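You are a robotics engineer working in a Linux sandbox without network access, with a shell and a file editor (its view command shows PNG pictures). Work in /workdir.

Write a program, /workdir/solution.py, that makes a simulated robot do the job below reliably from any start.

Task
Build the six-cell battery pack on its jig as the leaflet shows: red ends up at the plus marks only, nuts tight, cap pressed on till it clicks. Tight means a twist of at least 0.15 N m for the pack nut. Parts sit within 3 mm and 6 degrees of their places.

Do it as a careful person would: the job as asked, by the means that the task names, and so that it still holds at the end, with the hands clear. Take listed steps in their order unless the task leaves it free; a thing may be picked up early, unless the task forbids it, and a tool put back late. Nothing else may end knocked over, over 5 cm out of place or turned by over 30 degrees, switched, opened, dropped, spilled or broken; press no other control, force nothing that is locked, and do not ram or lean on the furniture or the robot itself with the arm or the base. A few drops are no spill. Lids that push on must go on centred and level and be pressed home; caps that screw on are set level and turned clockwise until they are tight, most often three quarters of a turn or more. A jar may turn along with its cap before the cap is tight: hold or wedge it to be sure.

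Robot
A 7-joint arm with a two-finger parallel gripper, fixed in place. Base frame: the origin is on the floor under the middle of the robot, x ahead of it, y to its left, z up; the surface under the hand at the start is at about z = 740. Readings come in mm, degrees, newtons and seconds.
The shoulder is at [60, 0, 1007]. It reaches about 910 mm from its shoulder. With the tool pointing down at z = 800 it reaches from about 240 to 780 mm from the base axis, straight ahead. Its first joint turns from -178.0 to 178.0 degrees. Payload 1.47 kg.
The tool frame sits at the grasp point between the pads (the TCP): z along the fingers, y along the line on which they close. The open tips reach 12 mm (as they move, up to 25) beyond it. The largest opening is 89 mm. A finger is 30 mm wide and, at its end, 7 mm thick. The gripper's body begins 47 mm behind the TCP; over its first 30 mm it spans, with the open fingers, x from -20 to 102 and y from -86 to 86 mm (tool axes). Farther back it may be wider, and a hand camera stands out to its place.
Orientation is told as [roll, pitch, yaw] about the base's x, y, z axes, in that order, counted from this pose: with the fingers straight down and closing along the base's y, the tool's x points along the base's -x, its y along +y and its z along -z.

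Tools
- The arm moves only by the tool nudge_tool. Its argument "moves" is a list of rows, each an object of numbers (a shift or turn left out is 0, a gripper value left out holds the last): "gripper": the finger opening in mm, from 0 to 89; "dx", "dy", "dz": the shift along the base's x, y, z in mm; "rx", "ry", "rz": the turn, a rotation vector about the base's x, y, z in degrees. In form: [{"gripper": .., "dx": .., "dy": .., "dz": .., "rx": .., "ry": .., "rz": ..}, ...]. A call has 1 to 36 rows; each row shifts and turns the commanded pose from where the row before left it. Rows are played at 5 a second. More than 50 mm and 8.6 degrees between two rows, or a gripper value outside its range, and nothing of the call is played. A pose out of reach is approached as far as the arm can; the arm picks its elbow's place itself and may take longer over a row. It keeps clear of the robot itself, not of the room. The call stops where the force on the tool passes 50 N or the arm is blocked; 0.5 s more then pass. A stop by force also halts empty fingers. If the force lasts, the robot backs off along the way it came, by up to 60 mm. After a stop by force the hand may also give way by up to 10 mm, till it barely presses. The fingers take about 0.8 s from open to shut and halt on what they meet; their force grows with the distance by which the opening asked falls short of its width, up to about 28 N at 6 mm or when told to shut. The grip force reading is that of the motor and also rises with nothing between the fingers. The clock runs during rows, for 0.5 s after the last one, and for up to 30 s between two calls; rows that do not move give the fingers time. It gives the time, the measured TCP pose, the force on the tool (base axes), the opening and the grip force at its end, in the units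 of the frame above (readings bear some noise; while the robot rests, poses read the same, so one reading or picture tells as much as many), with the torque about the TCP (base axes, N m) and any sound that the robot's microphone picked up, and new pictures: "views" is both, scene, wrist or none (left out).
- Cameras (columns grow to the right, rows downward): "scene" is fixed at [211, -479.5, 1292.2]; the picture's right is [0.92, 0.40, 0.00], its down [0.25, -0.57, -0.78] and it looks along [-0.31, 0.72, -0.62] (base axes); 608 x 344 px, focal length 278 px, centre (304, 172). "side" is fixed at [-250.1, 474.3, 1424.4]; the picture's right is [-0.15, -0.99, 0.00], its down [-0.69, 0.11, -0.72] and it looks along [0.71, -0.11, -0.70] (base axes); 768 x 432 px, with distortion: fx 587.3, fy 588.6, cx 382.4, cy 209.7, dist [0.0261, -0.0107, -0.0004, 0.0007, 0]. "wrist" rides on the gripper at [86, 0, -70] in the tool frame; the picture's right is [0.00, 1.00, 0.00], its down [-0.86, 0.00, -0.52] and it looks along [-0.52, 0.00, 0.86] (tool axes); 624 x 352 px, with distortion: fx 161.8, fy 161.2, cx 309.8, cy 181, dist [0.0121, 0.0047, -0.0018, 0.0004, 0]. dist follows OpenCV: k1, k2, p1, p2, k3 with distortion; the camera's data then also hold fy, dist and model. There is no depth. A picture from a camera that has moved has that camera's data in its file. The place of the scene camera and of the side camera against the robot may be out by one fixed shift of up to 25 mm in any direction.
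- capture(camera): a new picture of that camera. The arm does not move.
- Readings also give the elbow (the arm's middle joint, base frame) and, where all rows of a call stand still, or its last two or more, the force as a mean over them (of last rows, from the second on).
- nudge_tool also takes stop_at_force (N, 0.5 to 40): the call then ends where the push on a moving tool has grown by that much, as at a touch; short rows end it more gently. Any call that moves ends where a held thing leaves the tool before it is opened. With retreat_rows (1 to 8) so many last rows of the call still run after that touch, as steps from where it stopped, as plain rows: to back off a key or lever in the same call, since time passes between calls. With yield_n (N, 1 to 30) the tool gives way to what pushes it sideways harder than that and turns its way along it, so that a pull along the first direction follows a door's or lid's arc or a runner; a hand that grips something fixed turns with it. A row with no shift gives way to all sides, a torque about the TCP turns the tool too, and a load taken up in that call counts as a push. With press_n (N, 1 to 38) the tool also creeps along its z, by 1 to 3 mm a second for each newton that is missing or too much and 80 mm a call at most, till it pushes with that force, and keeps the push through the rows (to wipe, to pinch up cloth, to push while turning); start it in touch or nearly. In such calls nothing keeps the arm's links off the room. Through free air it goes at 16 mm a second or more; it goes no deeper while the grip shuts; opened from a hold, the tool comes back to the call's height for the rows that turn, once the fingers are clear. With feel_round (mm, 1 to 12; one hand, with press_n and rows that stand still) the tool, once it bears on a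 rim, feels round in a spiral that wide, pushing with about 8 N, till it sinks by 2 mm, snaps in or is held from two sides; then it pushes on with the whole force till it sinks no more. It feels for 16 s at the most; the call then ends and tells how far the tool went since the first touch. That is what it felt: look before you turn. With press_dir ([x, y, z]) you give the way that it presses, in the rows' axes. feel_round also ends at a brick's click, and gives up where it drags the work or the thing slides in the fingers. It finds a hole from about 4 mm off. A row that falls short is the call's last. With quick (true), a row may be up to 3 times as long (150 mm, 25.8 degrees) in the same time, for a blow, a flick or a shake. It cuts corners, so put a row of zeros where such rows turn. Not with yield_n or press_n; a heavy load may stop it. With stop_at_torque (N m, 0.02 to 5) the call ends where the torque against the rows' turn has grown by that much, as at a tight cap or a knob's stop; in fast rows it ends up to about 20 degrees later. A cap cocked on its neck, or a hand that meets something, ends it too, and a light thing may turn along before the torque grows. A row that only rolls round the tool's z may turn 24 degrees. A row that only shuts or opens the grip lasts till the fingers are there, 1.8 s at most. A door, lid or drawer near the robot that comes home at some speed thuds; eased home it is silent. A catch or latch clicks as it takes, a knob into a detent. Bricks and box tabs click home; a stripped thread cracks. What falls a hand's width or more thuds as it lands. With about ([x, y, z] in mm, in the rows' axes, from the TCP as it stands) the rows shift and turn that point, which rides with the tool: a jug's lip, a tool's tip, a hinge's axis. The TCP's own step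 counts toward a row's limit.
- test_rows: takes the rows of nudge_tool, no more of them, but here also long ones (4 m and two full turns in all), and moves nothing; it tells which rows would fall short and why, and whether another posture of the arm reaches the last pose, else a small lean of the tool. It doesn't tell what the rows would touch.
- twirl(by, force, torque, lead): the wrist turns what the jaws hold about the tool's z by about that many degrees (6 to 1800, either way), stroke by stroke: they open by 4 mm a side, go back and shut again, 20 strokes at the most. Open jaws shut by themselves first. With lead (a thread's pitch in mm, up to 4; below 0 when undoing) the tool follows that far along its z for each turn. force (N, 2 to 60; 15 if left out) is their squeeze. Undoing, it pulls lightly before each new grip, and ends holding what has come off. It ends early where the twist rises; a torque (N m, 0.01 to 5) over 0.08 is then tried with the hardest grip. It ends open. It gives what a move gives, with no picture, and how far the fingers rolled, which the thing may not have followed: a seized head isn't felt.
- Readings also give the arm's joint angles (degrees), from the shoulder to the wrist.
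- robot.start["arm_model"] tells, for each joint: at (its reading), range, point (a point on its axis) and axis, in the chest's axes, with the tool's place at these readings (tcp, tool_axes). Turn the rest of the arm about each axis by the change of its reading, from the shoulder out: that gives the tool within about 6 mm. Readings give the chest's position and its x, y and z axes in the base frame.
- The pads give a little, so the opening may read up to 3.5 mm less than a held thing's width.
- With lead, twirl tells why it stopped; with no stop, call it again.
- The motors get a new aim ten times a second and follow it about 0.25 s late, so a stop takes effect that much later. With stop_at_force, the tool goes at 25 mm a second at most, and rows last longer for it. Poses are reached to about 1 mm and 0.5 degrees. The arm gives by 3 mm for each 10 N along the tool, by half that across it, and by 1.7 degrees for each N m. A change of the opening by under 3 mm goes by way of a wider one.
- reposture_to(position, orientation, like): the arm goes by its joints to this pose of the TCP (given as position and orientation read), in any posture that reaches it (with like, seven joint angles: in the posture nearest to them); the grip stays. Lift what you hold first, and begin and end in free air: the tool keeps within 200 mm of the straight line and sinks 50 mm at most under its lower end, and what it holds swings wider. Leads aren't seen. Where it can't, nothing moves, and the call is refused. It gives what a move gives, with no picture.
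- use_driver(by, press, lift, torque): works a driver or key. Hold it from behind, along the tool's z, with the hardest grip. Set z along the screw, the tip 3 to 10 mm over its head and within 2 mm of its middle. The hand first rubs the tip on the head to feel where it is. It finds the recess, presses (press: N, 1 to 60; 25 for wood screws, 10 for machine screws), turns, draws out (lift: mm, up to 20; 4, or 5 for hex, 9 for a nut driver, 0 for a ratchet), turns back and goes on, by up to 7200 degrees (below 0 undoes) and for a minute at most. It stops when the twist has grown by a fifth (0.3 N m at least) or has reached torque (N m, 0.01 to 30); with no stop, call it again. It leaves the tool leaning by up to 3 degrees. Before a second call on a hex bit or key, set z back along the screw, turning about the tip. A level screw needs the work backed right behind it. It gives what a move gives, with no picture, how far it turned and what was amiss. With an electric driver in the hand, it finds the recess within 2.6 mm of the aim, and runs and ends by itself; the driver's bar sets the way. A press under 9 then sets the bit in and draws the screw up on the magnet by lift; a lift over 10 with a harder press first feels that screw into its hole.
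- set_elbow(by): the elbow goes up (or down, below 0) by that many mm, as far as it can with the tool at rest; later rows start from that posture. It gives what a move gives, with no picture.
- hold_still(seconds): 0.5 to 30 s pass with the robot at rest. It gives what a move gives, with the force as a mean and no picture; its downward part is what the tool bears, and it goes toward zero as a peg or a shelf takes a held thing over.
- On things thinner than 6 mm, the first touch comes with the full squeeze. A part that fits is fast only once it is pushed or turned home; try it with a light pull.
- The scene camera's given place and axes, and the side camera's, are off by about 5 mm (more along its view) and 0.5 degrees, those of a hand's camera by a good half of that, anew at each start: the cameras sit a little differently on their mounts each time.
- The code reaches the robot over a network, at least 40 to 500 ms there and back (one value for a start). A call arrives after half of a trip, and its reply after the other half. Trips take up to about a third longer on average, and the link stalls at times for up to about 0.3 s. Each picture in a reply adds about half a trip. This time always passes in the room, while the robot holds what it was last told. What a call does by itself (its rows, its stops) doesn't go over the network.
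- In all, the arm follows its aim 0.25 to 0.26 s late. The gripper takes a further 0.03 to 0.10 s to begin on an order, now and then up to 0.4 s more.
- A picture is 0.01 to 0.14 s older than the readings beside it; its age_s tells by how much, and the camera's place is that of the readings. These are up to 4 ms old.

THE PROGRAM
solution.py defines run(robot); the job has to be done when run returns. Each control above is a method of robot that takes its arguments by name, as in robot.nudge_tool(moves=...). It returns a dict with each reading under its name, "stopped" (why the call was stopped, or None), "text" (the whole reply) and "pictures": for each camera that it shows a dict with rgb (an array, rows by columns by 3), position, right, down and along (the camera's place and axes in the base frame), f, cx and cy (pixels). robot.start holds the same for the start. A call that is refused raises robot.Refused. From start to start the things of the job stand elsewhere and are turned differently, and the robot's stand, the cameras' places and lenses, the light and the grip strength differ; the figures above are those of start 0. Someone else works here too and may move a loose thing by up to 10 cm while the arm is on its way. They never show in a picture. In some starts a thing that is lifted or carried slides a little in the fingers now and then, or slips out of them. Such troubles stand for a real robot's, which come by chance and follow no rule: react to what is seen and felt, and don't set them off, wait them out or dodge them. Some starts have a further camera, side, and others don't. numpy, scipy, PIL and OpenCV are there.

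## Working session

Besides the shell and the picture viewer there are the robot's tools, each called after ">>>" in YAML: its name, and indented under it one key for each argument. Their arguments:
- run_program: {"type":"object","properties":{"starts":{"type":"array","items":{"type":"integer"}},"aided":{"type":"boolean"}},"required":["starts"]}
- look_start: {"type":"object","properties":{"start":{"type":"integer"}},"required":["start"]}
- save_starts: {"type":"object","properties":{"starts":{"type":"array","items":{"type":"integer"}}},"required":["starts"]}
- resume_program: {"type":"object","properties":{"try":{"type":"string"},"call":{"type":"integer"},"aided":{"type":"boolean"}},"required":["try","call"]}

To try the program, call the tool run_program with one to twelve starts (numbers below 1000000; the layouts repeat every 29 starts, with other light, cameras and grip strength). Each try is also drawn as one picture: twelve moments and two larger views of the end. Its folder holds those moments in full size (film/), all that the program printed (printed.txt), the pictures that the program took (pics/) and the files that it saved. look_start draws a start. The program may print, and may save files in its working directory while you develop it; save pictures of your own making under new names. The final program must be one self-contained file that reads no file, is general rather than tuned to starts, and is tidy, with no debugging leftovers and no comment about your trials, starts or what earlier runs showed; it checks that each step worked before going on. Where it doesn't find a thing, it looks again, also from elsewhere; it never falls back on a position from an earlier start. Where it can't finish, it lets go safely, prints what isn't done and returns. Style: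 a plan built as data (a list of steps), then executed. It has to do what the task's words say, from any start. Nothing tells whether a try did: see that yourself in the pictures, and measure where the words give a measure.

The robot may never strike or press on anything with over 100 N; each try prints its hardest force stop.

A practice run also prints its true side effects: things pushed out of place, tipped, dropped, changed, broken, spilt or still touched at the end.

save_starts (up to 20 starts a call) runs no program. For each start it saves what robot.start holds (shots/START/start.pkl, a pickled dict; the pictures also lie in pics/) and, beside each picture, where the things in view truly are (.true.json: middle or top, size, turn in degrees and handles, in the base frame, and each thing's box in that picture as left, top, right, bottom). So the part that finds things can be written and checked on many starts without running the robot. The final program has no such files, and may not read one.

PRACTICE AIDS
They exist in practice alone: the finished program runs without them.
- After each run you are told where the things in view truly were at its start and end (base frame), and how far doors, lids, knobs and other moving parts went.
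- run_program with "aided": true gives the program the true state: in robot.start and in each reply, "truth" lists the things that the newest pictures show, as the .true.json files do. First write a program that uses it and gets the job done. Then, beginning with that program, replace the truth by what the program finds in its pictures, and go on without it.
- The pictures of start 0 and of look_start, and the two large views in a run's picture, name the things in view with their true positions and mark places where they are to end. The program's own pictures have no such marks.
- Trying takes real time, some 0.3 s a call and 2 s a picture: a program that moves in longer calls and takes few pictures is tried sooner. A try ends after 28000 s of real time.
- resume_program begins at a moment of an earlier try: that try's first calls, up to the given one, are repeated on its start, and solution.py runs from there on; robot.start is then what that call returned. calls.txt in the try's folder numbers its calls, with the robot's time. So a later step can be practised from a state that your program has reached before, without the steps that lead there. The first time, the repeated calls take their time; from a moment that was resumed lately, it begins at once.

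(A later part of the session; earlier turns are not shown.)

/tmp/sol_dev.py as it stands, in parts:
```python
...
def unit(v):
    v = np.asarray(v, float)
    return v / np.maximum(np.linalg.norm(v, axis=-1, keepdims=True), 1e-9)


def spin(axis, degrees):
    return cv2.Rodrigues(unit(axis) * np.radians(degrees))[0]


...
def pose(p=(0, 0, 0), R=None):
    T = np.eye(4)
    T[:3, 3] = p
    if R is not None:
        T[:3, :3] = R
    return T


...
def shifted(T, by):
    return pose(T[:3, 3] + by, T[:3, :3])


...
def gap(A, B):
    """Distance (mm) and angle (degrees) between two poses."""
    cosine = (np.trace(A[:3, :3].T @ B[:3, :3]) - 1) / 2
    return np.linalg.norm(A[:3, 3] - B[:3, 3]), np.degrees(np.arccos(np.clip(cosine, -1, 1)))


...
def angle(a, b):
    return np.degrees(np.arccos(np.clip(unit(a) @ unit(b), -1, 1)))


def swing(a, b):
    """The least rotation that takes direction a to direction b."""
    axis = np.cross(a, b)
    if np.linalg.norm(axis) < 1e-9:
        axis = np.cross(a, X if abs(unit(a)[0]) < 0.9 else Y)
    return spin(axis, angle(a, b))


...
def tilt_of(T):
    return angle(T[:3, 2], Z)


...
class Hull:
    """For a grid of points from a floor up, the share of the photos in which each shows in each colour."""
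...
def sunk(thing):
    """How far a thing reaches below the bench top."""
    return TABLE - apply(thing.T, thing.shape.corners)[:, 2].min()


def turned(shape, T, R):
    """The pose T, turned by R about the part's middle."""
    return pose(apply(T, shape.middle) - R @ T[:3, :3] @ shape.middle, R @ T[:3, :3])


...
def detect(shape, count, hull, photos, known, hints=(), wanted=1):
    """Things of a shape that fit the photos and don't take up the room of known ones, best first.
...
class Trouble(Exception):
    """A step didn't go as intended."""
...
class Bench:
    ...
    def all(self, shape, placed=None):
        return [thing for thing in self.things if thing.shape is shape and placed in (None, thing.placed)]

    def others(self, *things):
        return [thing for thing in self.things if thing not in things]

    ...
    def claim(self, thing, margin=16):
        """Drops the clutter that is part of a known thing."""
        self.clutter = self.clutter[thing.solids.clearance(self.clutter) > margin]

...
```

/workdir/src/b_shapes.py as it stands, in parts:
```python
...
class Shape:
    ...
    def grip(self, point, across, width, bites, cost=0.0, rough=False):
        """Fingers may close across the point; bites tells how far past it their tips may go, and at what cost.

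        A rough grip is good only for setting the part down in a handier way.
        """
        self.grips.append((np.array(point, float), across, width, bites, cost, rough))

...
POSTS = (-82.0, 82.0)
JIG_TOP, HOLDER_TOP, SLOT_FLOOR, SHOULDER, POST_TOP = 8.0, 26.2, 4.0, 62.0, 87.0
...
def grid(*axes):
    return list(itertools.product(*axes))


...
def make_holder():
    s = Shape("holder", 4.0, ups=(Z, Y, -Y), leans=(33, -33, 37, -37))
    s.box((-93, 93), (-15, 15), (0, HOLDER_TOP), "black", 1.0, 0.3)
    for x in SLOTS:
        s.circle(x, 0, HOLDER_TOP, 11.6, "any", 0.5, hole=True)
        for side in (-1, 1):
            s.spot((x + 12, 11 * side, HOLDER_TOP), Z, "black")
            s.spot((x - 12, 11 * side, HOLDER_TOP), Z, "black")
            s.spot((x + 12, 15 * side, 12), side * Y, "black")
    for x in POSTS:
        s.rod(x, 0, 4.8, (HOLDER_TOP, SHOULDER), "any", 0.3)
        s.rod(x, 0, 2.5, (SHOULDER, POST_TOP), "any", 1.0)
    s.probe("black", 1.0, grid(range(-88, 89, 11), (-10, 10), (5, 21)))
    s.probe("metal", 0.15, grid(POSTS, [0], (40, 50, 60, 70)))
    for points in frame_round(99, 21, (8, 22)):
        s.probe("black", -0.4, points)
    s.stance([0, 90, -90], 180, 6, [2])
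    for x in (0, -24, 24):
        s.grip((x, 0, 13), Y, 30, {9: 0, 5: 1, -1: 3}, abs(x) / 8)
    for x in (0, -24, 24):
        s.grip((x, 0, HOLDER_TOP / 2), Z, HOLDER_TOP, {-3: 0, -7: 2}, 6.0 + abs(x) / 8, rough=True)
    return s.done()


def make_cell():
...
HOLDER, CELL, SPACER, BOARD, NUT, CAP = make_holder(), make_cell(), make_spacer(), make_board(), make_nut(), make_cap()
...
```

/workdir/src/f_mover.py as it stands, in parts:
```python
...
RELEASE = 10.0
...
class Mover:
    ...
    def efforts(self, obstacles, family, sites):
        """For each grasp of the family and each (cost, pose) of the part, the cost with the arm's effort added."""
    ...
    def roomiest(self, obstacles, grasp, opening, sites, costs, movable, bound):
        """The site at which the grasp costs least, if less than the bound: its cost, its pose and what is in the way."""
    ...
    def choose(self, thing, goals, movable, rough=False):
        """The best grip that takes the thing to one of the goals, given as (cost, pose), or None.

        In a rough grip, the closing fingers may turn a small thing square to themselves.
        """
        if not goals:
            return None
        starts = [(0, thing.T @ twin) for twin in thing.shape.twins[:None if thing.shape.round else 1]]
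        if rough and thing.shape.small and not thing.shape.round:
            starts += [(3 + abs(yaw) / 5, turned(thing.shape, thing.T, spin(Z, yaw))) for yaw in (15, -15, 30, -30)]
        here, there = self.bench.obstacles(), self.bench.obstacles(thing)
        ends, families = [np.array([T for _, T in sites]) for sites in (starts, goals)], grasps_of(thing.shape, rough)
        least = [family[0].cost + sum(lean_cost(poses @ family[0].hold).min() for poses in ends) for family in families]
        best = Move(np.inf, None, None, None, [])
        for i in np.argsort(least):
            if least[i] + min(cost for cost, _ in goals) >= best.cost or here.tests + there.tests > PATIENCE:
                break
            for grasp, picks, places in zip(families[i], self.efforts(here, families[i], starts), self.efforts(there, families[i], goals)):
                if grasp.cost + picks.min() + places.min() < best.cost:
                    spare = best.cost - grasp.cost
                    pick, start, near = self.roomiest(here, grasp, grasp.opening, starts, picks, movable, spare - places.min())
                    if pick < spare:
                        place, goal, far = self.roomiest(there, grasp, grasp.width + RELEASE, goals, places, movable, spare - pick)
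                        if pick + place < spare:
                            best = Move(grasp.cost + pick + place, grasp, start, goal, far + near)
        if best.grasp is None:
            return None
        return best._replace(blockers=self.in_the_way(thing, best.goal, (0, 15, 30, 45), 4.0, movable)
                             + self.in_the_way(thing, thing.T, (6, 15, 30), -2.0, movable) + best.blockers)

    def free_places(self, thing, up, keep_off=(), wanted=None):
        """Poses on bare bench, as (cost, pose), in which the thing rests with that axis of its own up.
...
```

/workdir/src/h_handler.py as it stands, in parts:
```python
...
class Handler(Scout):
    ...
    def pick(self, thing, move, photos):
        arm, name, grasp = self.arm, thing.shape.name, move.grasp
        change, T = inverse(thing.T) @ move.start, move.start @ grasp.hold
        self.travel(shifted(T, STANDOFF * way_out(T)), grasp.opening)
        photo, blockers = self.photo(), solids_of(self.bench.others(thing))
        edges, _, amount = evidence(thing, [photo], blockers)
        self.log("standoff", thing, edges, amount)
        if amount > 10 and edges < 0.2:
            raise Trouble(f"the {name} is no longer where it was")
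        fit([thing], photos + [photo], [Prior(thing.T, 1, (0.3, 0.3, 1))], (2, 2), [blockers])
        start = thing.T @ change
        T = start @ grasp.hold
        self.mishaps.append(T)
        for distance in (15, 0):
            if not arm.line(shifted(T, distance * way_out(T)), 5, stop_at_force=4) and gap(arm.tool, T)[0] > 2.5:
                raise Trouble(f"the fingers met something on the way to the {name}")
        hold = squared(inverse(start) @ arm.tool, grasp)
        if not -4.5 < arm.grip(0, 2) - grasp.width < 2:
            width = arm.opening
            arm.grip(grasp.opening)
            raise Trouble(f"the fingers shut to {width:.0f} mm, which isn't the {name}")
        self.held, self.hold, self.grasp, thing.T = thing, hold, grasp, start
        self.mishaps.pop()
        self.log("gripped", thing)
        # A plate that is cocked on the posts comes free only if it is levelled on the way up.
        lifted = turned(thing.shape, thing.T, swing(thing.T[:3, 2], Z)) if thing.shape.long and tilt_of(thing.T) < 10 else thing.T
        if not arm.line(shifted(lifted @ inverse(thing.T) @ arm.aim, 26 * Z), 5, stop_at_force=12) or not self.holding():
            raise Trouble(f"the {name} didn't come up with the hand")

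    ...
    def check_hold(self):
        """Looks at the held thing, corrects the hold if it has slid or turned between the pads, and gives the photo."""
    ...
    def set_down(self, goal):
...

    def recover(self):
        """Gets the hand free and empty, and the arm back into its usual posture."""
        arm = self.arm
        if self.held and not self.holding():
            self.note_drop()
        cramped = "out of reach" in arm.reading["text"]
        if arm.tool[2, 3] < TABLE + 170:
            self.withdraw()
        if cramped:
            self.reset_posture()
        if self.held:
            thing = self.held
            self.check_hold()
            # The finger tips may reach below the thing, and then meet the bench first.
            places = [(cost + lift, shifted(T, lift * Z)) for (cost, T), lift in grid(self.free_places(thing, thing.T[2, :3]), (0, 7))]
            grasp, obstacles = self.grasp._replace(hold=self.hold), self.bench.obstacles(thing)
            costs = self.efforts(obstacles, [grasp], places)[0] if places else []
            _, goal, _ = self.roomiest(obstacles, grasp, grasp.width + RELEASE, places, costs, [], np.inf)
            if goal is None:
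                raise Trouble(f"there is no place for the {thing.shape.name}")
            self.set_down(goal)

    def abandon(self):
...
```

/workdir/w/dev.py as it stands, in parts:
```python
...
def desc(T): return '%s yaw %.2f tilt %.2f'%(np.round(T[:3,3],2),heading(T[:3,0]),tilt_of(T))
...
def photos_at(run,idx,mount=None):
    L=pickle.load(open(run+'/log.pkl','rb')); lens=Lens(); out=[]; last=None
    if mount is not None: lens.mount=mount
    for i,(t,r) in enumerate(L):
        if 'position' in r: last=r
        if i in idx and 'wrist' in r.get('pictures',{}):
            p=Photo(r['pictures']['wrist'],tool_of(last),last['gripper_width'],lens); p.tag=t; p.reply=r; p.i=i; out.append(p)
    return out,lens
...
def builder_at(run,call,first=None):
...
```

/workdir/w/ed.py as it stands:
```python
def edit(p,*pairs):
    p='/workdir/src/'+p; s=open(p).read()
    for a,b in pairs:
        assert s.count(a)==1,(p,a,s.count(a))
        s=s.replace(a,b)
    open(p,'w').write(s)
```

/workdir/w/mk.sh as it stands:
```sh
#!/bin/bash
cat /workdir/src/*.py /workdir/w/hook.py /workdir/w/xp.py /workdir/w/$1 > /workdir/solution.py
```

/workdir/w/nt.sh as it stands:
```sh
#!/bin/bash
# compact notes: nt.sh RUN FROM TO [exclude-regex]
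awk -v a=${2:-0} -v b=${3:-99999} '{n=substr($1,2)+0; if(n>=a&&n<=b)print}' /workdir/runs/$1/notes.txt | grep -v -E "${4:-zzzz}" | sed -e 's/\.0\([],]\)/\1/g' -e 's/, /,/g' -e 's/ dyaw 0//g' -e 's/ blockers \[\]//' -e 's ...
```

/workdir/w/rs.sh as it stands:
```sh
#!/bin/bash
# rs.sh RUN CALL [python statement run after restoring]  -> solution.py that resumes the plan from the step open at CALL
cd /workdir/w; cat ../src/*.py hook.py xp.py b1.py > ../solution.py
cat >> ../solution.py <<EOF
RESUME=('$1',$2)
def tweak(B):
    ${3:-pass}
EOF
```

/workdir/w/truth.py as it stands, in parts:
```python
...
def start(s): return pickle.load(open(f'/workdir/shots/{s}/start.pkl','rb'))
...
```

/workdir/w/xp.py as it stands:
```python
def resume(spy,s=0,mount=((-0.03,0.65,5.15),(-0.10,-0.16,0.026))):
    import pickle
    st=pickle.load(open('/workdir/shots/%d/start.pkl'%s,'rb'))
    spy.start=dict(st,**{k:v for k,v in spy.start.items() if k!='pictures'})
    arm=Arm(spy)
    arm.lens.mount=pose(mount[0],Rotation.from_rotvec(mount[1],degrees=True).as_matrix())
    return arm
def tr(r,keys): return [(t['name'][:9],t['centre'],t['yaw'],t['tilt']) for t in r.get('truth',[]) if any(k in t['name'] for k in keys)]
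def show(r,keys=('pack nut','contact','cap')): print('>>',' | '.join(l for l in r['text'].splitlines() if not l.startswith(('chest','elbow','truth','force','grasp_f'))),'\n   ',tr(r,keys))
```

```bash
cd /workdir/w; python3 - <<'EOF'
from ed import edit
edit('b_shapes.py',("""        s.grip((x, 0, HOLDER_TOP / 2), Z, HOLDER_TOP, {-3: 0, -7: 2}, 6.0 + abs(x) / 8, rough=True)
""","""        s.grip((x, 0, HOLDER_TOP / 2), Z, HOLDER_TOP, {-3: 0, -7: 2}, 6.0 + abs(x) / 8, rough=True)
    for x in POSTS:
        s.grip((x, 0, 46), X, 9.6, {10: 0, 6: 2}, 14.0, rough=True)
"""))
edit('f_mover.py',("""        In a rough grip, the closing fingers may turn a small thing square to themselves.
""","""        In a rough grip, the fingers need not be square to a small thing or to a long one's cross-section.
"""),
("""        if rough and thing.shape.small and not thing.shape.round:
            starts += [(3 + abs(yaw) / 5, turned(thing.shape, thing.T, spin(Z, yaw))) for yaw in (15, -15, 30, -30)]
""","""        if rough and not thing.shape.round:
            axis, step = (Z, 15) if thing.shape.small else (thing.T[:3, 0], 8)
            starts += [(3 + 3 * abs(n), turned(thing.shape, thing.T, spin(axis, n * step))) for n in (1, -1, 2, -2)]
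"""))
edit('h_handler.py',("""grasp.width < 2:
""","""grasp.width < (6 if thing.shape.long else 2):
"""),
("""        lifted = turned(thing.shape, thing.T, swing(thing.T[:3, 2], Z)) if thing.shape.long and tilt_of(thing.T) < 10 else thing.T
""","""        cocked = thing.shape.long and tilt_of(thing.T) < 10 and sunk(thing) < -40
        lifted = turned(thing.shape, thing.T, swing(thing.T[:3, 2], Z)) if cocked else thing.T
"""),
("""        if self.held:
            thing = self.held
            self.check_hold()
            # The finger tips may reach below the thing, and then meet the bench first.
            places = [(cost + lift, shifted(T, lift * Z)) for (cost, T), lift in grid(self.free_places(thing, thing.T[2, :3]), (0, 7))]
            grasp, obstacles = self.grasp._replace(hold=self.hold), self.bench.obstacles(thing)
            costs = self.efforts(obstacles, [grasp], places)[0] if places else []
            _, goal, _ = self.roomiest(obstacles, grasp, grasp.width + RELEASE, places, costs, [], np.inf)
            if goal is None:
                raise Trouble(f"there is no place for the {thing.shape.name}")
            self.set_down(goal)
""","""        if self.held:
            self.check_hold()
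            self.put_aside()
"""),
("""    def recover(self):
""","""    def put_aside(self):
        \"\"\"Sets the held thing down on bare bench, the way up that it is now or else with the hand upright.\"\"\"
        thing = self.held
        grasp, obstacles = self.grasp._replace(hold=self.hold), self.bench.obstacles(thing)
        for up in (thing.T[2, :3], -self.hold[:3, 2]):
            # The finger tips may reach below the thing, and then meet the bench first.
            places = [(cost + lift, shifted(T, lift * Z)) for (cost, T), lift in grid(self.free_places(thing, up), (0, 7))]
            costs = self.efforts(obstacles, [grasp], places)[0] if places else []
            _, goal, _ = self.roomiest(obstacles, grasp, grasp.width + RELEASE, places, costs, [], np.inf)
            if goal is not None:
                return self.set_down(goal)
        raise Trouble(f"there is no place for the {thing.shape.name}")

    def recover(self):
"""))
EOF
cat > t36.py <<'EOF'
from dev import *
import sys,time
def show(B,h):
    t=time.time()
    m=B.choose(h,B.free_places(h,Z,wanted=Z),[],rough=True)
    if m is None: print('none',round(time.time()-t,1)); return
    T=m.start@m.grasp.hold
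    print('cost %.1f'%m.cost,m.grasp.point,'roll %.0f'%gap(m.start,h.T)[1],'lean %.0f'%angle(T[:3,2],-Z),'open',m.grasp.opening,'goal',desc(m.goal),'%.1fs'%(time.time()-t))
run='../runs/036_start125'
B=builder_at(run,236); b=B.bench; h=b.all(SPACER)[0]
P,lens=photos_at(run,range(232,237),B.arm.lens.mount)
h.T=detect(SPACER,2,Hull(P,(275,-79,755),130,3),P,b.others(h),[])[0].T
show(B,h)
B=builder_at('../runs/036_start124',119); b=B.bench
for t in b.things: t.doubtful=False; b.claim(t)
h=b.all(HOLDER)[0]; show(B,h)
T0=h.T; b.clutter=b.clutter[np.linalg.norm(b.clutter[:,:2]-(600,700),axis=1)>300]
for d in (20,40,60,80):
    h.T=shifted(T0,d*unit((440,592,0))); print(d,end=' '); show(B,h)
    h.T=shifted(h.T@pose((0,0,15),spin(X,90)),(0,0,0)); print(d,'side',end=' '); show(B,h)
EOF
python3 t36.py; cat hook.py | head -80
```

```text
cost 22.7 [0. 0. 5.] roll 8 lean 8 open 48 goal [ 544.02 -220.17  740.  ] yaw 120.05 tilt 0.00 2.3s
cost 18.8 [ 0.  0. 13.] roll 8 lean 15 open 48 goal [475.   570.49 740.  ] yaw 105.04 tilt 0.00 1.9s
20 cost 21.9 [ 0.  0. 13.] roll 8 lean 15 open 48 goal [495.   550.49 740.  ] yaw 105.04 tilt 0.00 2.4s
20 side none 1.2
40 cost 23.6 [-82.   0.  46.] roll 0 lean 12 open 27.6 goal [495.   550.49 740.  ] yaw 135.04 tilt 0.00 3.1s
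40 side none 1.2
60 cost 26.0 [-82.   0.  46.] roll 0 lean 25 open 27.6 goal [495.   550.49 740.  ] yaw 135.04 tilt 0.00 3.3s
60 side none 1.2
80 cost 26.2 [-82.   0.  46.] roll 0 lean 25 open 27.6 goal [495.   550.49 740.  ] yaw 135.04 tilt 0.00 3.1s
80 side none 1.3


import pickle as _pickle
class Spy:
    """dev only: logs every call"""
    def __init__(s,robot):
        s._r=robot; s.start=robot.start; s.Refused=robot.Refused; s.log=[('start',robot.start)]; s.tag=''; s.verbose=False
    def __getattr__(s,name):
        f=getattr(s._r,name)
        def g(**k):
            r=f(**k); r['_call']=(name,{a:b for a,b in k.items() if a!='moves'},len(k.get('moves',[]))); s.log.append((s.tag,r))
            if s.verbose and 'position' in r:
                std=('time_s','position','orientation','force','wrist_torque','gripper_width','grasp_force','joint angles','stopped','text','pictures','elbow','chest position','chest axes','truth','arm_model','_call','mean force',"joints allow a turn about the tool's z of")
                print('#%d'%(len(s.log)-1),s.tag,name[:5],r['time_s'],r['position'],r['orientation'],'F',r.get('mean force',r['force']),'T',r['wrist_torque'],'w',r['gripper_width'],r['grasp_force'],(r['stopped'] or '')[:70],{a:b for a,b in r.items() if a not in std} or '')
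            return r
        return g
    def save(s): _pickle.dump(s.log,open('log.pkl','wb'))
def desc(T): return '%s yaw %.2f tilt %.2f'%(np.round(T[:3,3],2),heading(T[:3,0]),tilt_of(T))
def run(robot):
    spy=Spy(robot)
    try: experiment(spy)
    finally: spy.save()
NAMES={'cell holder':'holder','battery cell':'cell','cell spacer':'spacer','contact board':'board','pack nut':'nut','connector cap':'cap','cell stand':'cell stand','nut board':'nut tray','pack parts board':'parts tray'}
def versus(th,reply):
    c=[t for t in reply.get('truth',[]) if NAMES.get(t['name'])==th.shape.name]
    if not c: return '? tilt %.0f'%tilt_of(th.T)
    t=min(c,key=lambda t:np.linalg.norm(th.middle-t['centre'])); d=th.middle-t['centre']
    if np.linalg.norm(d)>15: return 'FALSE'
    return 'd%s dyaw %.0f tilt %.0f/%d'%(np.round(d,1),wrap(heading(th.T[:3,0])-t['yaw']) if not th.shape.round else 0,tilt_of(th.T),t['tilt'])
```

```bash
cd /workdir/w; ./mk.sh b1.py; cat b1.py | head -90
```

```text
class Noted(Builder):
    def log(s,what,*a):
        spy=s.arm.robot; r=s.arm.reading; f=lambda v,n=1:np.round(np.array(v,float),n).tolist()
        last=next((q for _,q in spy.log[::-1] if q.get('truth')),{})
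        if what=='step': spy.tag=a[0]; m='=== '+a[0]; s.dump()
        elif what=='examine': m='examine %s at %s: '%(a[0].shape.name,f(a[1].middle,0))+' ; '.join('%.2f/%.2f %s %s'%(o.score,o.likeness,f(o.middle,0),versus(o,last)) for o in a[2][:2])
        elif what=='standoff': m='standoff %.2f/%.0f'%a[1:]
        elif what=='gripped': m='gripped w %.1f F %s'%(s.arm.opening,r['force'])
        elif what=='move':
            mv=a[1]
            m='move none' if mv is None else 'move cost %.1f grasp %.1f open %.0f tilt %.0f>%.0f blockers %s goal %s'%(mv.cost,mv.grasp.cost,mv.grasp.opening,angle((a[0].T@mv.grasp.hold)[:3,2],-Z),angle((mv.goal@mv.grasp.hold)[:3,2],-Z),[b.shape.name for b in mv.blockers],f(mv.goal[:3,3],0))
        elif what=='hold':
            ax=s.arm.tool[:3,:3]; m='hold %.2f>%.2f d %s r %s w %.1f truth %s'%(a[2],a[3]-0.15,f(ax.T@(apply(a[0].T,s.grasp.point)-apply(a[1],s.grasp.point))),f(ax.T@rotvec(a[0].T[:3,:3]@a[1][:3,:3].T)),s.arm.opening,versus(a[0],last))
        elif what=='lower': m='lower err %s F %s'%(f(s.arm.tool[:3,3]-a[1][:3,3]),r['force'])
        elif what=='tap':
            F=lambda q:np.array(q.get('mean force',q['force'])); tt=[(t['centre'],t['tilt']) for t in last.get('truth',[]) if NAMES.get(t['name'])==a[0].shape.name]
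            m='tap %s err %s dF %s dT %s %s'%(a[3],f(s.arm.tool[:3,3]-a[1][:3,3]),f(F(r)-F(a[2])),f(np.array(r['wrist_torque'])-a[2]['wrist_torque'],2),tt)
        elif what=='sits': m='sits %.2f off %.1f lean %.1f %s'%(a[0].score,a[1],a[2],versus(a[0],last))
        elif what=='pack': m='pack %s %s'%(desc(a[0]),f(a[1],2))
        elif what=='twirl': m='twirl %s %s z %.1f %s'%(a[0].get('fingers rolled'),a[0]['stopped'],r['position'][2],[t['centre'] for t in last.get('truth',[]) if 'pack nut' in t['name']])
        elif what=='press': m='press %s F %s z %.1f heard %s'%(a[0],r.get('mean force',r['force']),r['position'][2],s.arm.heard)
        else: m=what+' '+' '.join(str(f(v,2)) if not isinstance(v,str) else v for v in a)
        s.notes.write('#%d t%.0f %s\n'%(len(spy.log)-1,r['time_s'],m)); s.notes.flush()
    def dump(s):
        b=s.bench; idx=lambda th:b.things.index(th)
        s.states[len(s.arm.robot.log)-1]=_pickle.dumps(dict(things=[(t.shape.name,t.T,t.score,t.placed,t.doubtful) for t in b.things],missing=[(t.shape.name,t.T) for t in b.missing],clutter=b.clutter,bare=(b.bare,b.corner,b.step),mount=s.arm.lens.mount,marks=s.marks,turned=s.turned,parts={k:idx(v) for k,v in s.parts.items() if v in b.things},step=s.arm.robot.tag))
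def experiment(spy):
    import builtins,time
    R=globals().get('RESUME')
    if R:
        first=_pickle.load(open('/workdir/runs/%s/log.pkl'%R[0],'rb'))[0][1]
        spy.start=dict(first,**{k:v for k,v in spy.start.items() if k!='pictures'})
    B=Noted(spy)
    if R:
        S=_pickle.load(open('/workdir/runs/%s/states.pkl'%R[0],'rb')); st=_pickle.loads(S[max(k for k in S if k<=R[1])])
        SH={s.name:s for s in (JIG,STAND,TRAY,PEGBOARD,HOLDER,CELL,SPACER,BOARD,NUT,CAP)}; b=B.bench
        for n,T,sc,pl,d in st['things']:
            t=Thing(SH[n],T); t.score,t.placed,t.doubtful=sc,pl,d; b.things.append(t)
        b.jig=b.things[0]; b.missing=[Thing(SH[n],T) for n,T in st['missing']]; b.clutter=st['clutter']; b.bare,b.corner,b.step=st['bare']
        B.arm.lens.mount=st['mount']; B.marks,B.turned=st['marks'],st['turned']; B.parts={k:b.things[i] for k,i in st['parts'].items()}
        del PLAN[:[p.text for p in PLAN].index(st['step'])]
        tweak(B)
    B.notes=open('notes.txt','w'); B.states={}
    def p(*a): builtins.print(*a); B.log('!!',*map(str,a))
    globals()['print']=p
    try: build(B)
    finally:
        _pickle.dump(B.states,open('states.pkl','wb')); B.log('cpu',time.process_time())
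```

>>> run_program:
  starts: [124,125,130]
  aided: true

```text
start 124: the program ran to its end; ended at 1133 s after 427 calls; force stops 0; side effects: none; picture: runs/038_start124/film.png
truly, at the start (base frame, mm): cell holder middle [498.0, 592.0, 783.0], turned 134.0 degrees; battery cell middle [132.0, 521.0, 780.0], turned -41.0 degrees; battery cell middle [171.0, 487.0, 780.0], turned -41.0 degrees; battery cell middle [163.0, 668.0, 775.0], turned -59.0 degrees; battery cell middle [205.0, 526.0, 780.0], turned -41.0 degrees; battery cell middle [368.0, 759.0, 775.0], turned -139.0 degrees; battery cell middle [239.0, 565.0, 780.0], turned -41.0 degrees; cell spacer middle [313.0, 381.0, 760.0], turned -44.0 degrees; contact board middle [241.0, 353.0, 760.0], turned 143.0 degrees; pack nut middle [403.0, 386.0, 746.0], turned -153.0 degrees; pack nut middle [555.0, 432.0, 746.0], turned 86.0 degrees; connector cap middle [485.0, 195.0, 748.0], turned 173.0 degrees; pack parts board middle [292.0, 359.0, 747.0], turned -44.0 degrees; nut board middle [525.0, 324.0, 747.0], turned -45.0 degrees; cell stand middle [186.0, 543.0, 750.0], turned -41.0 degrees; red motor arm middle [564.0, 115.0, 770.0], turned -45.0 degrees
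truly, at the end (base frame, mm): cell holder middle [414.0, 471.0, 791.0], turned -45.0 degrees; battery cell middle [456.0, 428.0, 787.0], turned 9.0 degrees; battery cell middle [371.0, 513.0, 787.0], turned 8.0 degrees; battery cell middle [439.0, 445.0, 787.0], turned -53.0 degrees; battery cell middle [422.0, 462.0, 787.0], turned 88.0 degrees; battery cell middle [405.0, 479.0, 787.0], turned -94.0 degrees; battery cell middle [388.0, 496.0, 787.0], turned 82.0 degrees; cell spacer middle [414.0, 471.0, 815.0], turned -45.0 degrees; contact board middle [414.0, 471.0, 830.0], turned -45.0 degrees; pack nut middle [356.0, 529.0, 831.0], turned 151.0 degrees; pack nut middle [471.0, 412.0, 831.0], turned -97.0 degrees; connector cap middle [414.0, 471.0, 835.0], turned -45.0 degrees; pack parts board middle [292.0, 359.0, 747.0], turned -44.0 degrees; nut board middle [525.0, 324.0, 747.0], turned -45.0 degrees; cell stand middle [186.0, 543.0, 750.0], turned -41.0 degrees; battery pack leaflet middle [691.0, 622.0, 873.0], turned -52.0 degrees
The pack is built.

start 125: the program ran to its end; ended at 1386 s after 517 calls; force stops 0; side effects: none; picture: runs/038_start125/film.png
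truly, at the start (base frame, mm): cell holder middle [544.0, -29.0, 783.0], turned 80.0 degrees; battery cell middle [369.0, 159.0, 780.0], turned -101.0 degrees; battery cell middle [359.0, 108.0, 780.0], turned -101.0 degrees; battery cell middle [438.0, 255.0, 775.0], turned 85.0 degrees; battery cell middle [410.0, 98.0, 780.0], turned -101.0 degrees; battery cell middle [659.0, 155.0, 775.0], turned 75.0 degrees; battery cell middle [461.0, 88.0, 780.0], turned -101.0 degrees; cell spacer middle [303.0, -78.0, 760.0], turned -86.0 degrees; contact board middle [238.0, 54.0, 759.0], turned 100.0 degrees; pack nut middle [423.0, -284.0, 746.0], turned 34.0 degrees; pack nut middle [429.0, -197.0, 746.0], turned 86.0 degrees; connector cap middle [279.0, -280.0, 748.0], turned 179.0 degrees; cell stand middle [415.0, 124.0, 750.0], turned -101.0 degrees; pack parts board middle [272.0, -80.0, 747.0], turned -86.0 degrees; battery pack leaflet middle [734.0, -97.0, 873.0], turned -85.0 degrees; nut board middle [400.0, -242.0, 747.0], turned -90.0 degrees
truly, at the end (base frame, mm): cell holder middle [425.0, -59.0, 791.0], turned -90.0 degrees; battery cell middle [425.0, -120.0, 787.0], turned 149.0 degrees; battery cell middle [425.0, 1.0, 787.0], turned -42.0 degrees; battery cell middle [425.0, -47.0, 787.0], turned -142.0 degrees; battery cell middle [425.0, -72.0, 787.0], turned 177.0 degrees; battery cell middle [425.0, -95.0, 787.0], turned -100.0 degrees; battery cell middle [425.0, -23.0, 787.0], turned 160.0 degrees; cell spacer middle [425.0, -60.0, 815.0], turned -90.0 degrees; contact board middle [425.0, -59.0, 830.0], turned -90.0 degrees; pack nut middle [425.0, -141.0, 831.0], turned -53.0 degrees; pack nut middle [425.0, 23.0, 831.0], turned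 178.0 degrees; connector cap middle [425.0, -59.0, 835.0], turned 90.0 degrees; pack parts board middle [272.0, -80.0, 747.0], turned -86.0 degrees; cell stand middle [415.0, 124.0, 750.0], turned -101.0 degrees; nut board middle [400.0, -242.0, 747.0], turned -90.0 degrees; battery pack leaflet middle [734.0, -97.0, 873.0], turned -85.0 degrees
Trying to put the holder in the jig: a move ended early: stopped in row 1: the held thing left the tool; the commanded pose is now the measured one.
Trying to put the holder in the jig: a move ended early: stopped in row 15: the held thing left the tool; the commanded pose is now the measured one.
The pack is built.

start 130: the program ran to its end; ended at 1227 s after 420 calls; force stops 0; side effects: none; picture: runs/038_start130/film.png
truly, at the start (base frame, mm): cell holder middle [428.0, 518.0, 783.0], turned -41.0 degrees; battery cell middle [170.0, 534.0, 780.0], turned -43.0 degrees; battery cell middle [127.0, 473.0, 775.0], turned -87.0 degrees; battery cell middle [71.0, 520.0, 775.0], turned -116.0 degrees; battery cell middle [244.0, 536.0, 780.0], turned -43.0 degrees; battery cell middle [279.0, 720.0, 775.0], turned -28.0 degrees; battery cell middle [279.0, 574.0, 780.0], turned -43.0 degrees; cell spacer middle [309.0, 360.0, 760.0], turned -48.0 degrees; contact board middle [263.0, 319.0, 763.0], turned -48.0 degrees; pack nut middle [341.0, 404.0, 752.0], turned 59.0 degrees; pack nut middle [546.0, 449.0, 746.0], turned -36.0 degrees; connector cap middle [427.0, 288.0, 748.0], turned -105.0 degrees; pack parts board middle [286.0, 339.0, 747.0], turned -48.0 degrees; nut board middle [489.0, 288.0, 747.0], turned -45.0 degrees; cell stand middle [225.0, 554.0, 750.0], turned -43.0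 degrees; red motor arm middle [529.0, 79.0, 770.0], turned -45.0 degrees
truly, at the end (base frame, mm): cell holder middle [379.0, 435.0, 791.0], turned -45.0 degrees; battery cell middle [421.0, 392.0, 787.0], turned -26.0 degrees; battery cell middle [336.0, 477.0, 787.0], turned -29.0 degrees; battery cell middle [404.0, 409.0, 787.0], turned -91.0 degrees; battery cell middle [353.0, 460.0, 787.0], turned 55.0 degrees; battery cell middle [370.0, 443.0, 787.0], turned 8.0 degrees; battery cell middle [387.0, 426.0, 787.0], turned 30.0 degrees; cell spacer middle [378.0, 435.0, 815.0], turned -45.0 degrees; contact board middle [379.0, 435.0, 830.0], turned -45.0 degrees; pack nut middle [436.0, 377.0, 831.0], turned -120.0 degrees; pack nut middle [321.0, 493.0, 831.0], turned 8.0 degrees; connector cap middle [379.0, 435.0, 835.0], turned -45.0 degrees; pack parts board middle [286.0, 339.0, 747.0], turned -48.0 degrees; nut board middle [489.0, 288.0, 747.0], turned -45.0 degrees; cell stand middle [225.0, 554.0, 750.0], turned -44.0 degrees; battery pack leaflet middle [634.0, 596.0, 873.0], turned -38.0 degrees
Trying to put on the second nut: the nut has shifted too far in the fingers.
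The pack is built.
```

```bash
cd /workdir/w; ./nt.sh 038_start124 55 100 | uniq | head -24; ./rs.sh 036_start125 236 "del PLAN[2:]"
```

```text
#59 t130 examine holder at [499,593,784]: 0.63/0.63 [499,593,785] d[0.8 0.6 1.6] dyaw -0 tilt 0/0
#59 t130 marks [nan,nan,nan,nan,nan,nan] [-0.16,-0.15,-0.15,-0.14,-0.13,-0.14]
#62 t138 marks [nan,-0.03,0.51,-0.04,0.5,nan] [-0.16,-0.15,-0.15,-0.14,-0.13,-0.14]
#62 t138 move none
#62 t138 move cost 18.9 grasp 1.9 open 48 tilt 12>12 goal [475,571,740]
#64 t146 standoff 0.82/175
#67 t150 gripped w 32.1 F [0.5,0.4,0.6]
#70 t154 hold 0.48>0.67 d [-0.2,1.2,2.7] r [0.6,-0.3,-0.5] w 30.8 truth d[-0.4 -1.1 -0.3] dyaw -0 tilt 1/4
#74 t159 lower err [-0.5,0.7,0.3] F [-0.6,-0.9,0.4]
#82 t173 examine holder at [474,571,784]: 0.53/0.70 [474,572,784] d[ 1.4 -0.2  1. ] tilt 0/0
#82 t173 marks [nan,nan,nan,nan,nan,nan] [nan,nan,nan,nan,nan,nan]
#84 t178 marks [0.49,-0.05,0.52,-0.04,0.54,-0.04] [nan,nan,nan,nan,nan,nan]
#84 t178 move cost 7.0 grasp 1.9 open 48 tilt 12>12 goal [415,471,748]
#86 t183 standoff 0.80/174
#89 t188 gripped w 30.1 F [-0.2,-0.6,0.1]
#93 t197 hold 1.00>1.00 d [0.5,-0.6,0.2] r [-0,-0.2,0] w 30.1 truth d[ 1.1 -0.2  0.5] tilt 0/0
#93 t197 track [0,0,0] 1.0
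#97 t203 lower err [0.6,0.6,11.3] F [-0.4,-1.1,-1]
#99 t207 lower err [-0.3,0.1,0.5] F [-0.1,-1.1,0.2]
```

>>> resume_program:
  try: "036_start125"
  call: 236
  aided: true

```text
start 125: the program ran to its end; ended at 644 s after 78 calls; force stops 0; side effects: none; picture: runs/039_start125/film.png
truly, at the start (base frame, mm): cell holder middle [544.0, -29.0, 783.0], turned 80.0 degrees; battery cell middle [369.0, 159.0, 780.0], turned -101.0 degrees; battery cell middle [359.0, 108.0, 780.0], turned -101.0 degrees; battery cell middle [438.0, 255.0, 775.0], turned 85.0 degrees; battery cell middle [410.0, 98.0, 780.0], turned -101.0 degrees; battery cell middle [659.0, 155.0, 775.0], turned 75.0 degrees; battery cell middle [461.0, 88.0, 780.0], turned -101.0 degrees; cell spacer middle [303.0, -78.0, 760.0], turned -86.0 degrees; contact board middle [238.0, 54.0, 759.0], turned 100.0 degrees; pack nut middle [423.0, -284.0, 746.0], turned 34.0 degrees; pack nut middle [429.0, -197.0, 746.0], turned 86.0 degrees; connector cap middle [279.0, -280.0, 748.0], turned 179.0 degrees; cell stand middle [415.0, 124.0, 750.0], turned -101.0 degrees; pack parts board middle [272.0, -80.0, 747.0], turned -86.0 degrees; battery pack leaflet middle [734.0, -97.0, 873.0], turned -85.0 degrees; nut board middle [400.0, -242.0, 747.0], turned -90.0 degrees
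truly, at the end (base frame, mm): cell holder middle [425.0, -60.0, 791.0], turned -90.0 degrees; battery cell middle [425.0, -120.0, 787.0], turned 134.0 degrees; battery cell middle [425.0, 0.0, 787.0], turned 144.0 degrees; battery cell middle [425.0, -48.0, 787.0], turned -138.0 degrees; battery cell middle [425.0, -72.0, 787.0], turned -174.0 degrees; battery cell middle [425.0, -96.0, 787.0], turned -112.0 degrees; battery cell middle [425.0, -24.0, 787.0], turned 164.0 degrees; cell spacer middle [425.0, -61.0, 815.0], turned -90.0 degrees; contact board middle [425.0, -60.0, 830.0], turned -90.0 degrees; pack nut middle [423.0, -284.0, 746.0], turned 34.0 degrees; pack nut middle [429.0, -197.0, 746.0], turned 86.0 degrees; connector cap middle [279.0, -280.0, 748.0], turned 179.0 degrees; pack parts board middle [272.0, -80.0, 747.0], turned -86.0 degrees; cell stand middle [415.0, 124.0, 750.0], turned -101.0 degrees; nut board middle [400.0, -242.0, 747.0], turned -90.0 degrees; battery pack leaflet middle [734.0, -97.0, 873.0], turned -85.0 degrees
The pack is built.
```

```bash
cd /workdir/w; ./nt.sh 039_start125 0 100 | uniq | head -24; ./rs.sh 036_start124 31 "del PLAN[1:]; HOLDER.grips[-2:]=[(*g[:4],-20.0,True) for g in HOLDER.grips[-2:]]"
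```

```text
#0 t490 === put on the spacer
#5 t498 examine spacer at [302,-78,761]: 0.93/0.97 [275,-79,755] d[-1.3 -0.2  0.4] dyaw 179 tilt 16/16
#9 t507 examine spacer at [275,-79,755]: 0.92/0.95 [275,-79,756] d[-1.2  0.   0.6] dyaw 180 tilt 16/16
#9 t507 move none
#9 t507 move cost 22.3 grasp 3.5 open 48 tilt 16>0 goal [544,-220,740]
#11 t518 standoff 0.93/197
#14 t523 gripped w 30.5 F [0.2,0.3,0.9]
#18 t531 hold 1.07>1.06 d [-0.4,0.9,0.8] r [-0,-0,0.1] w 29.9 truth d[-1.1 -0.   1.4] dyaw -180 tilt 0/4
#22 t536 lower err [-0.2,-0.6,1.8] F [-0.2,0.2,0.2]
#29 t547 examine spacer at [544,-221,747]: 0.94/0.94 [544,-221,746] d[-0.9  0.3  0.8] dyaw -180 tilt 0/0
#35 t560 examine board at [237,54,759]: 0.79/1.50 [260,55,754] d[-1.  -0.8  0.5] tilt 3/3
#35 t560 move cost 5.0 grasp 3.5 open 48 tilt 0>0 goal [424,-60,810]
#38 t567 standoff 0.93/198
#41 t572 gripped w 29.8 F [0.2,-0.8,1.5]
#45 t579 hold 1.06>1.05 d [0.5,0.8,0.6] r [0.2,0.1,0.1] w 29.8 truth d[-0.9 -0.5  1. ] dyaw 180 tilt 0/1
#45 t579 track [0,0,0] 1.0
#50 t587 tap True err [0.1,0.5,20] dF [0.2,-0,-0.1] dT [-0.01,0.04,0.01] [([425,-60,835],0)]
#51 t589 lower err [0.4,-0.3,6.5] F [0.5,-0.8,-2.3]
#53 t596 lower err [0.3,-0.6,-0.5] F [-1,0.6,1.3]
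#56 t599 sits 0.74 off 0.6 lean 0.5 d[-0.5  0.6  0.1] dyaw -180 tilt 0/0
#56 t599 === put on the contact board
#60 t608 examine board at [260,55,754]: 0.79/1.49 [260,55,754] d[-1.1 -0.7  0.7] tilt 3/3
#60 t608 move cost 13.6 grasp 2.5 open 26 tilt 3>0 goal [424,-60,822]
#62 t616 standoff 0.91/182
```

>>> resume_program:
  try: "036_start124"
  call: 31
  aided: true

```text
start 124: the program ran to its end; ended at 185 s after 74 calls; force stops 0; side effects: none; picture: runs/040_start124/film.png
truly, at the start (base frame, mm): cell holder middle [498.0, 592.0, 783.0], turned 134.0 degrees; battery cell middle [132.0, 521.0, 780.0], turned -41.0 degrees; battery cell middle [171.0, 487.0, 780.0], turned -41.0 degrees; battery cell middle [163.0, 668.0, 775.0], turned -59.0 degrees; battery cell middle [205.0, 526.0, 780.0], turned -41.0 degrees; battery cell middle [368.0, 759.0, 775.0], turned -139.0 degrees; battery cell middle [239.0, 565.0, 780.0], turned -41.0 degrees; cell spacer middle [313.0, 381.0, 760.0], turned -44.0 degrees; contact board middle [241.0, 353.0, 760.0], turned 143.0 degrees; pack nut middle [403.0, 386.0, 746.0], turned -153.0 degrees; pack nut middle [555.0, 432.0, 746.0], turned 86.0 degrees; connector cap middle [485.0, 195.0, 748.0], turned 173.0 degrees; pack parts board middle [292.0, 359.0, 747.0], turned -44.0 degrees; nut board middle [525.0, 324.0, 747.0], turned -45.0 degrees; cell stand middle [186.0, 543.0, 750.0], turned -41.0 degrees; red motor arm middle [564.0, 115.0, 770.0], turned -45.0 degrees
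truly, at the end (base frame, mm): cell holder middle [414.0, 470.0, 791.0], turned -45.0 degrees; battery cell middle [132.0, 521.0, 780.0], turned -41.0 degrees; battery cell middle [171.0, 487.0, 780.0], turned -41.0 degrees; battery cell middle [163.0, 668.0, 775.0], turned -59.0 degrees; battery cell middle [205.0, 526.0, 780.0], turned -41.0 degrees; battery cell middle [368.0, 759.0, 775.0], turned -139.0 degrees; battery cell middle [239.0, 565.0, 780.0], turned -41.0 degrees; cell spacer middle [313.0, 381.0, 760.0], turned -44.0 degrees; contact board middle [241.0, 353.0, 760.0], turned 143.0 degrees; pack nut middle [403.0, 386.0, 746.0], turned -153.0 degrees; pack nut middle [555.0, 432.0, 746.0], turned 86.0 degrees; connector cap middle [485.0, 195.0, 748.0], turned 173.0 degrees; pack parts board middle [292.0, 359.0, 747.0], turned -44.0 degrees; nut board middle [525.0, 324.0, 747.0], turned -45.0 degrees; cell stand middle [186.0, 543.0, 750.0], turned -41.0 degrees; yellow propeller middle [663.0, 214.0, 750.0], turned -47.0 degrees
The pack is built.
```

```bash
cd /workdir/w; ./nt.sh 040_start124 0 100 | uniq | head -30
```

```text
#0 t40 === put the holder in the jig
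#5 t49 examine cell at [240,566,782]: 0.75/1.02 [240,566,781] d[1.2 0.7 1.1] tilt 180/180
#10 t58 examine cell at [206,526,781]: 0.74/1.01 [207,526,781] d[1.7 0.1 1.3] tilt 180/180
#15 t68 examine cell at [133,521,781]: 0.72/0.97 [133,521,781] d[0.9 0.  1.1] tilt 180/180
#22 t83 examine cap at [486,195,749]: 0.74/0.71 [486,195,748] d[ 0.6  0.2 -0. ] dyaw 180 tilt 0/0
#28 t97 examine holder at [499,593,784]: 0.62/0.63 [499,592,784] d[1.1 0.1 1.2] dyaw -0 tilt 0/0 ; 0.43/0.40 [486,554,759] FALSE
#28 t97 marks [nan,nan,nan,nan,nan,nan] [-0.16,-0.17,-0.22,-0.19,nan,nan]
#31 t105 marks [nan,-0.04,0.5,-0.04,0.52,nan] [-0.16,-0.17,-0.22,-0.19,nan,nan]
#31 t105 move none
#31 t105 move cost -12.0 grasp -19.1 open 28 tilt 12>12 goal [475,570,740]
#34 t111 standoff 0.83/196
#37 t115 gripped w 10.0 F [-0.5,0.6,-0.2]
#40 t119 hold 0.91>0.91 d [-0,-0,-0.5] r [-0.2,0,-0.3] w 10.0 truth d[ 1.1 -0.2  0.7] tilt 0/0
#44 t124 lower err [-0.5,1.6,1.2] F [-0.5,1.1,0.3]
#51 t135 examine holder at [475,572,785]: 0.74/0.66 [475,571,784] d[0.8 0.3 1.1] dyaw -0 tilt 0/0
#51 t135 marks [nan,-0.05,0.5,-0.05,0.5,-0.05] [nan,nan,nan,nan,nan,nan]
#51 t135 move cost 7.2 grasp 1.9 open 48 tilt 12>12 goal [415,470,748]
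#53 t140 standoff 0.76/174
#56 t144 gripped w 30.3 F [0.2,-0.1,-0.2]
#60 t155 hold 1.02>1.01 d [0.4,-0.5,0.8] r [0.2,-0.1,-0.2] w 30.3 truth d[0.6 0.4 0.5] tilt 0/0
#60 t155 track [0,0,0] 1.0
#64 t161 lower err [-0,-0.4,0.7] F [-0.6,-0.7,0.5]
#67 t164 sits 0.55 off 0.2 lean 0.2 d[1.2 0.6 0.5] tilt 0/0
#74 t185 pack [0.03 0.96 0.02] yaw 0.09 tilt 0.00 [0.6,0.05,0.59,0.07,0.6,0.04]
#74 t185 !! The pack is built.
#74 t185 cpu 14.73
```

```bash
cd /workdir/w; ./mk.sh b1.py
```

```text
(no output)
```

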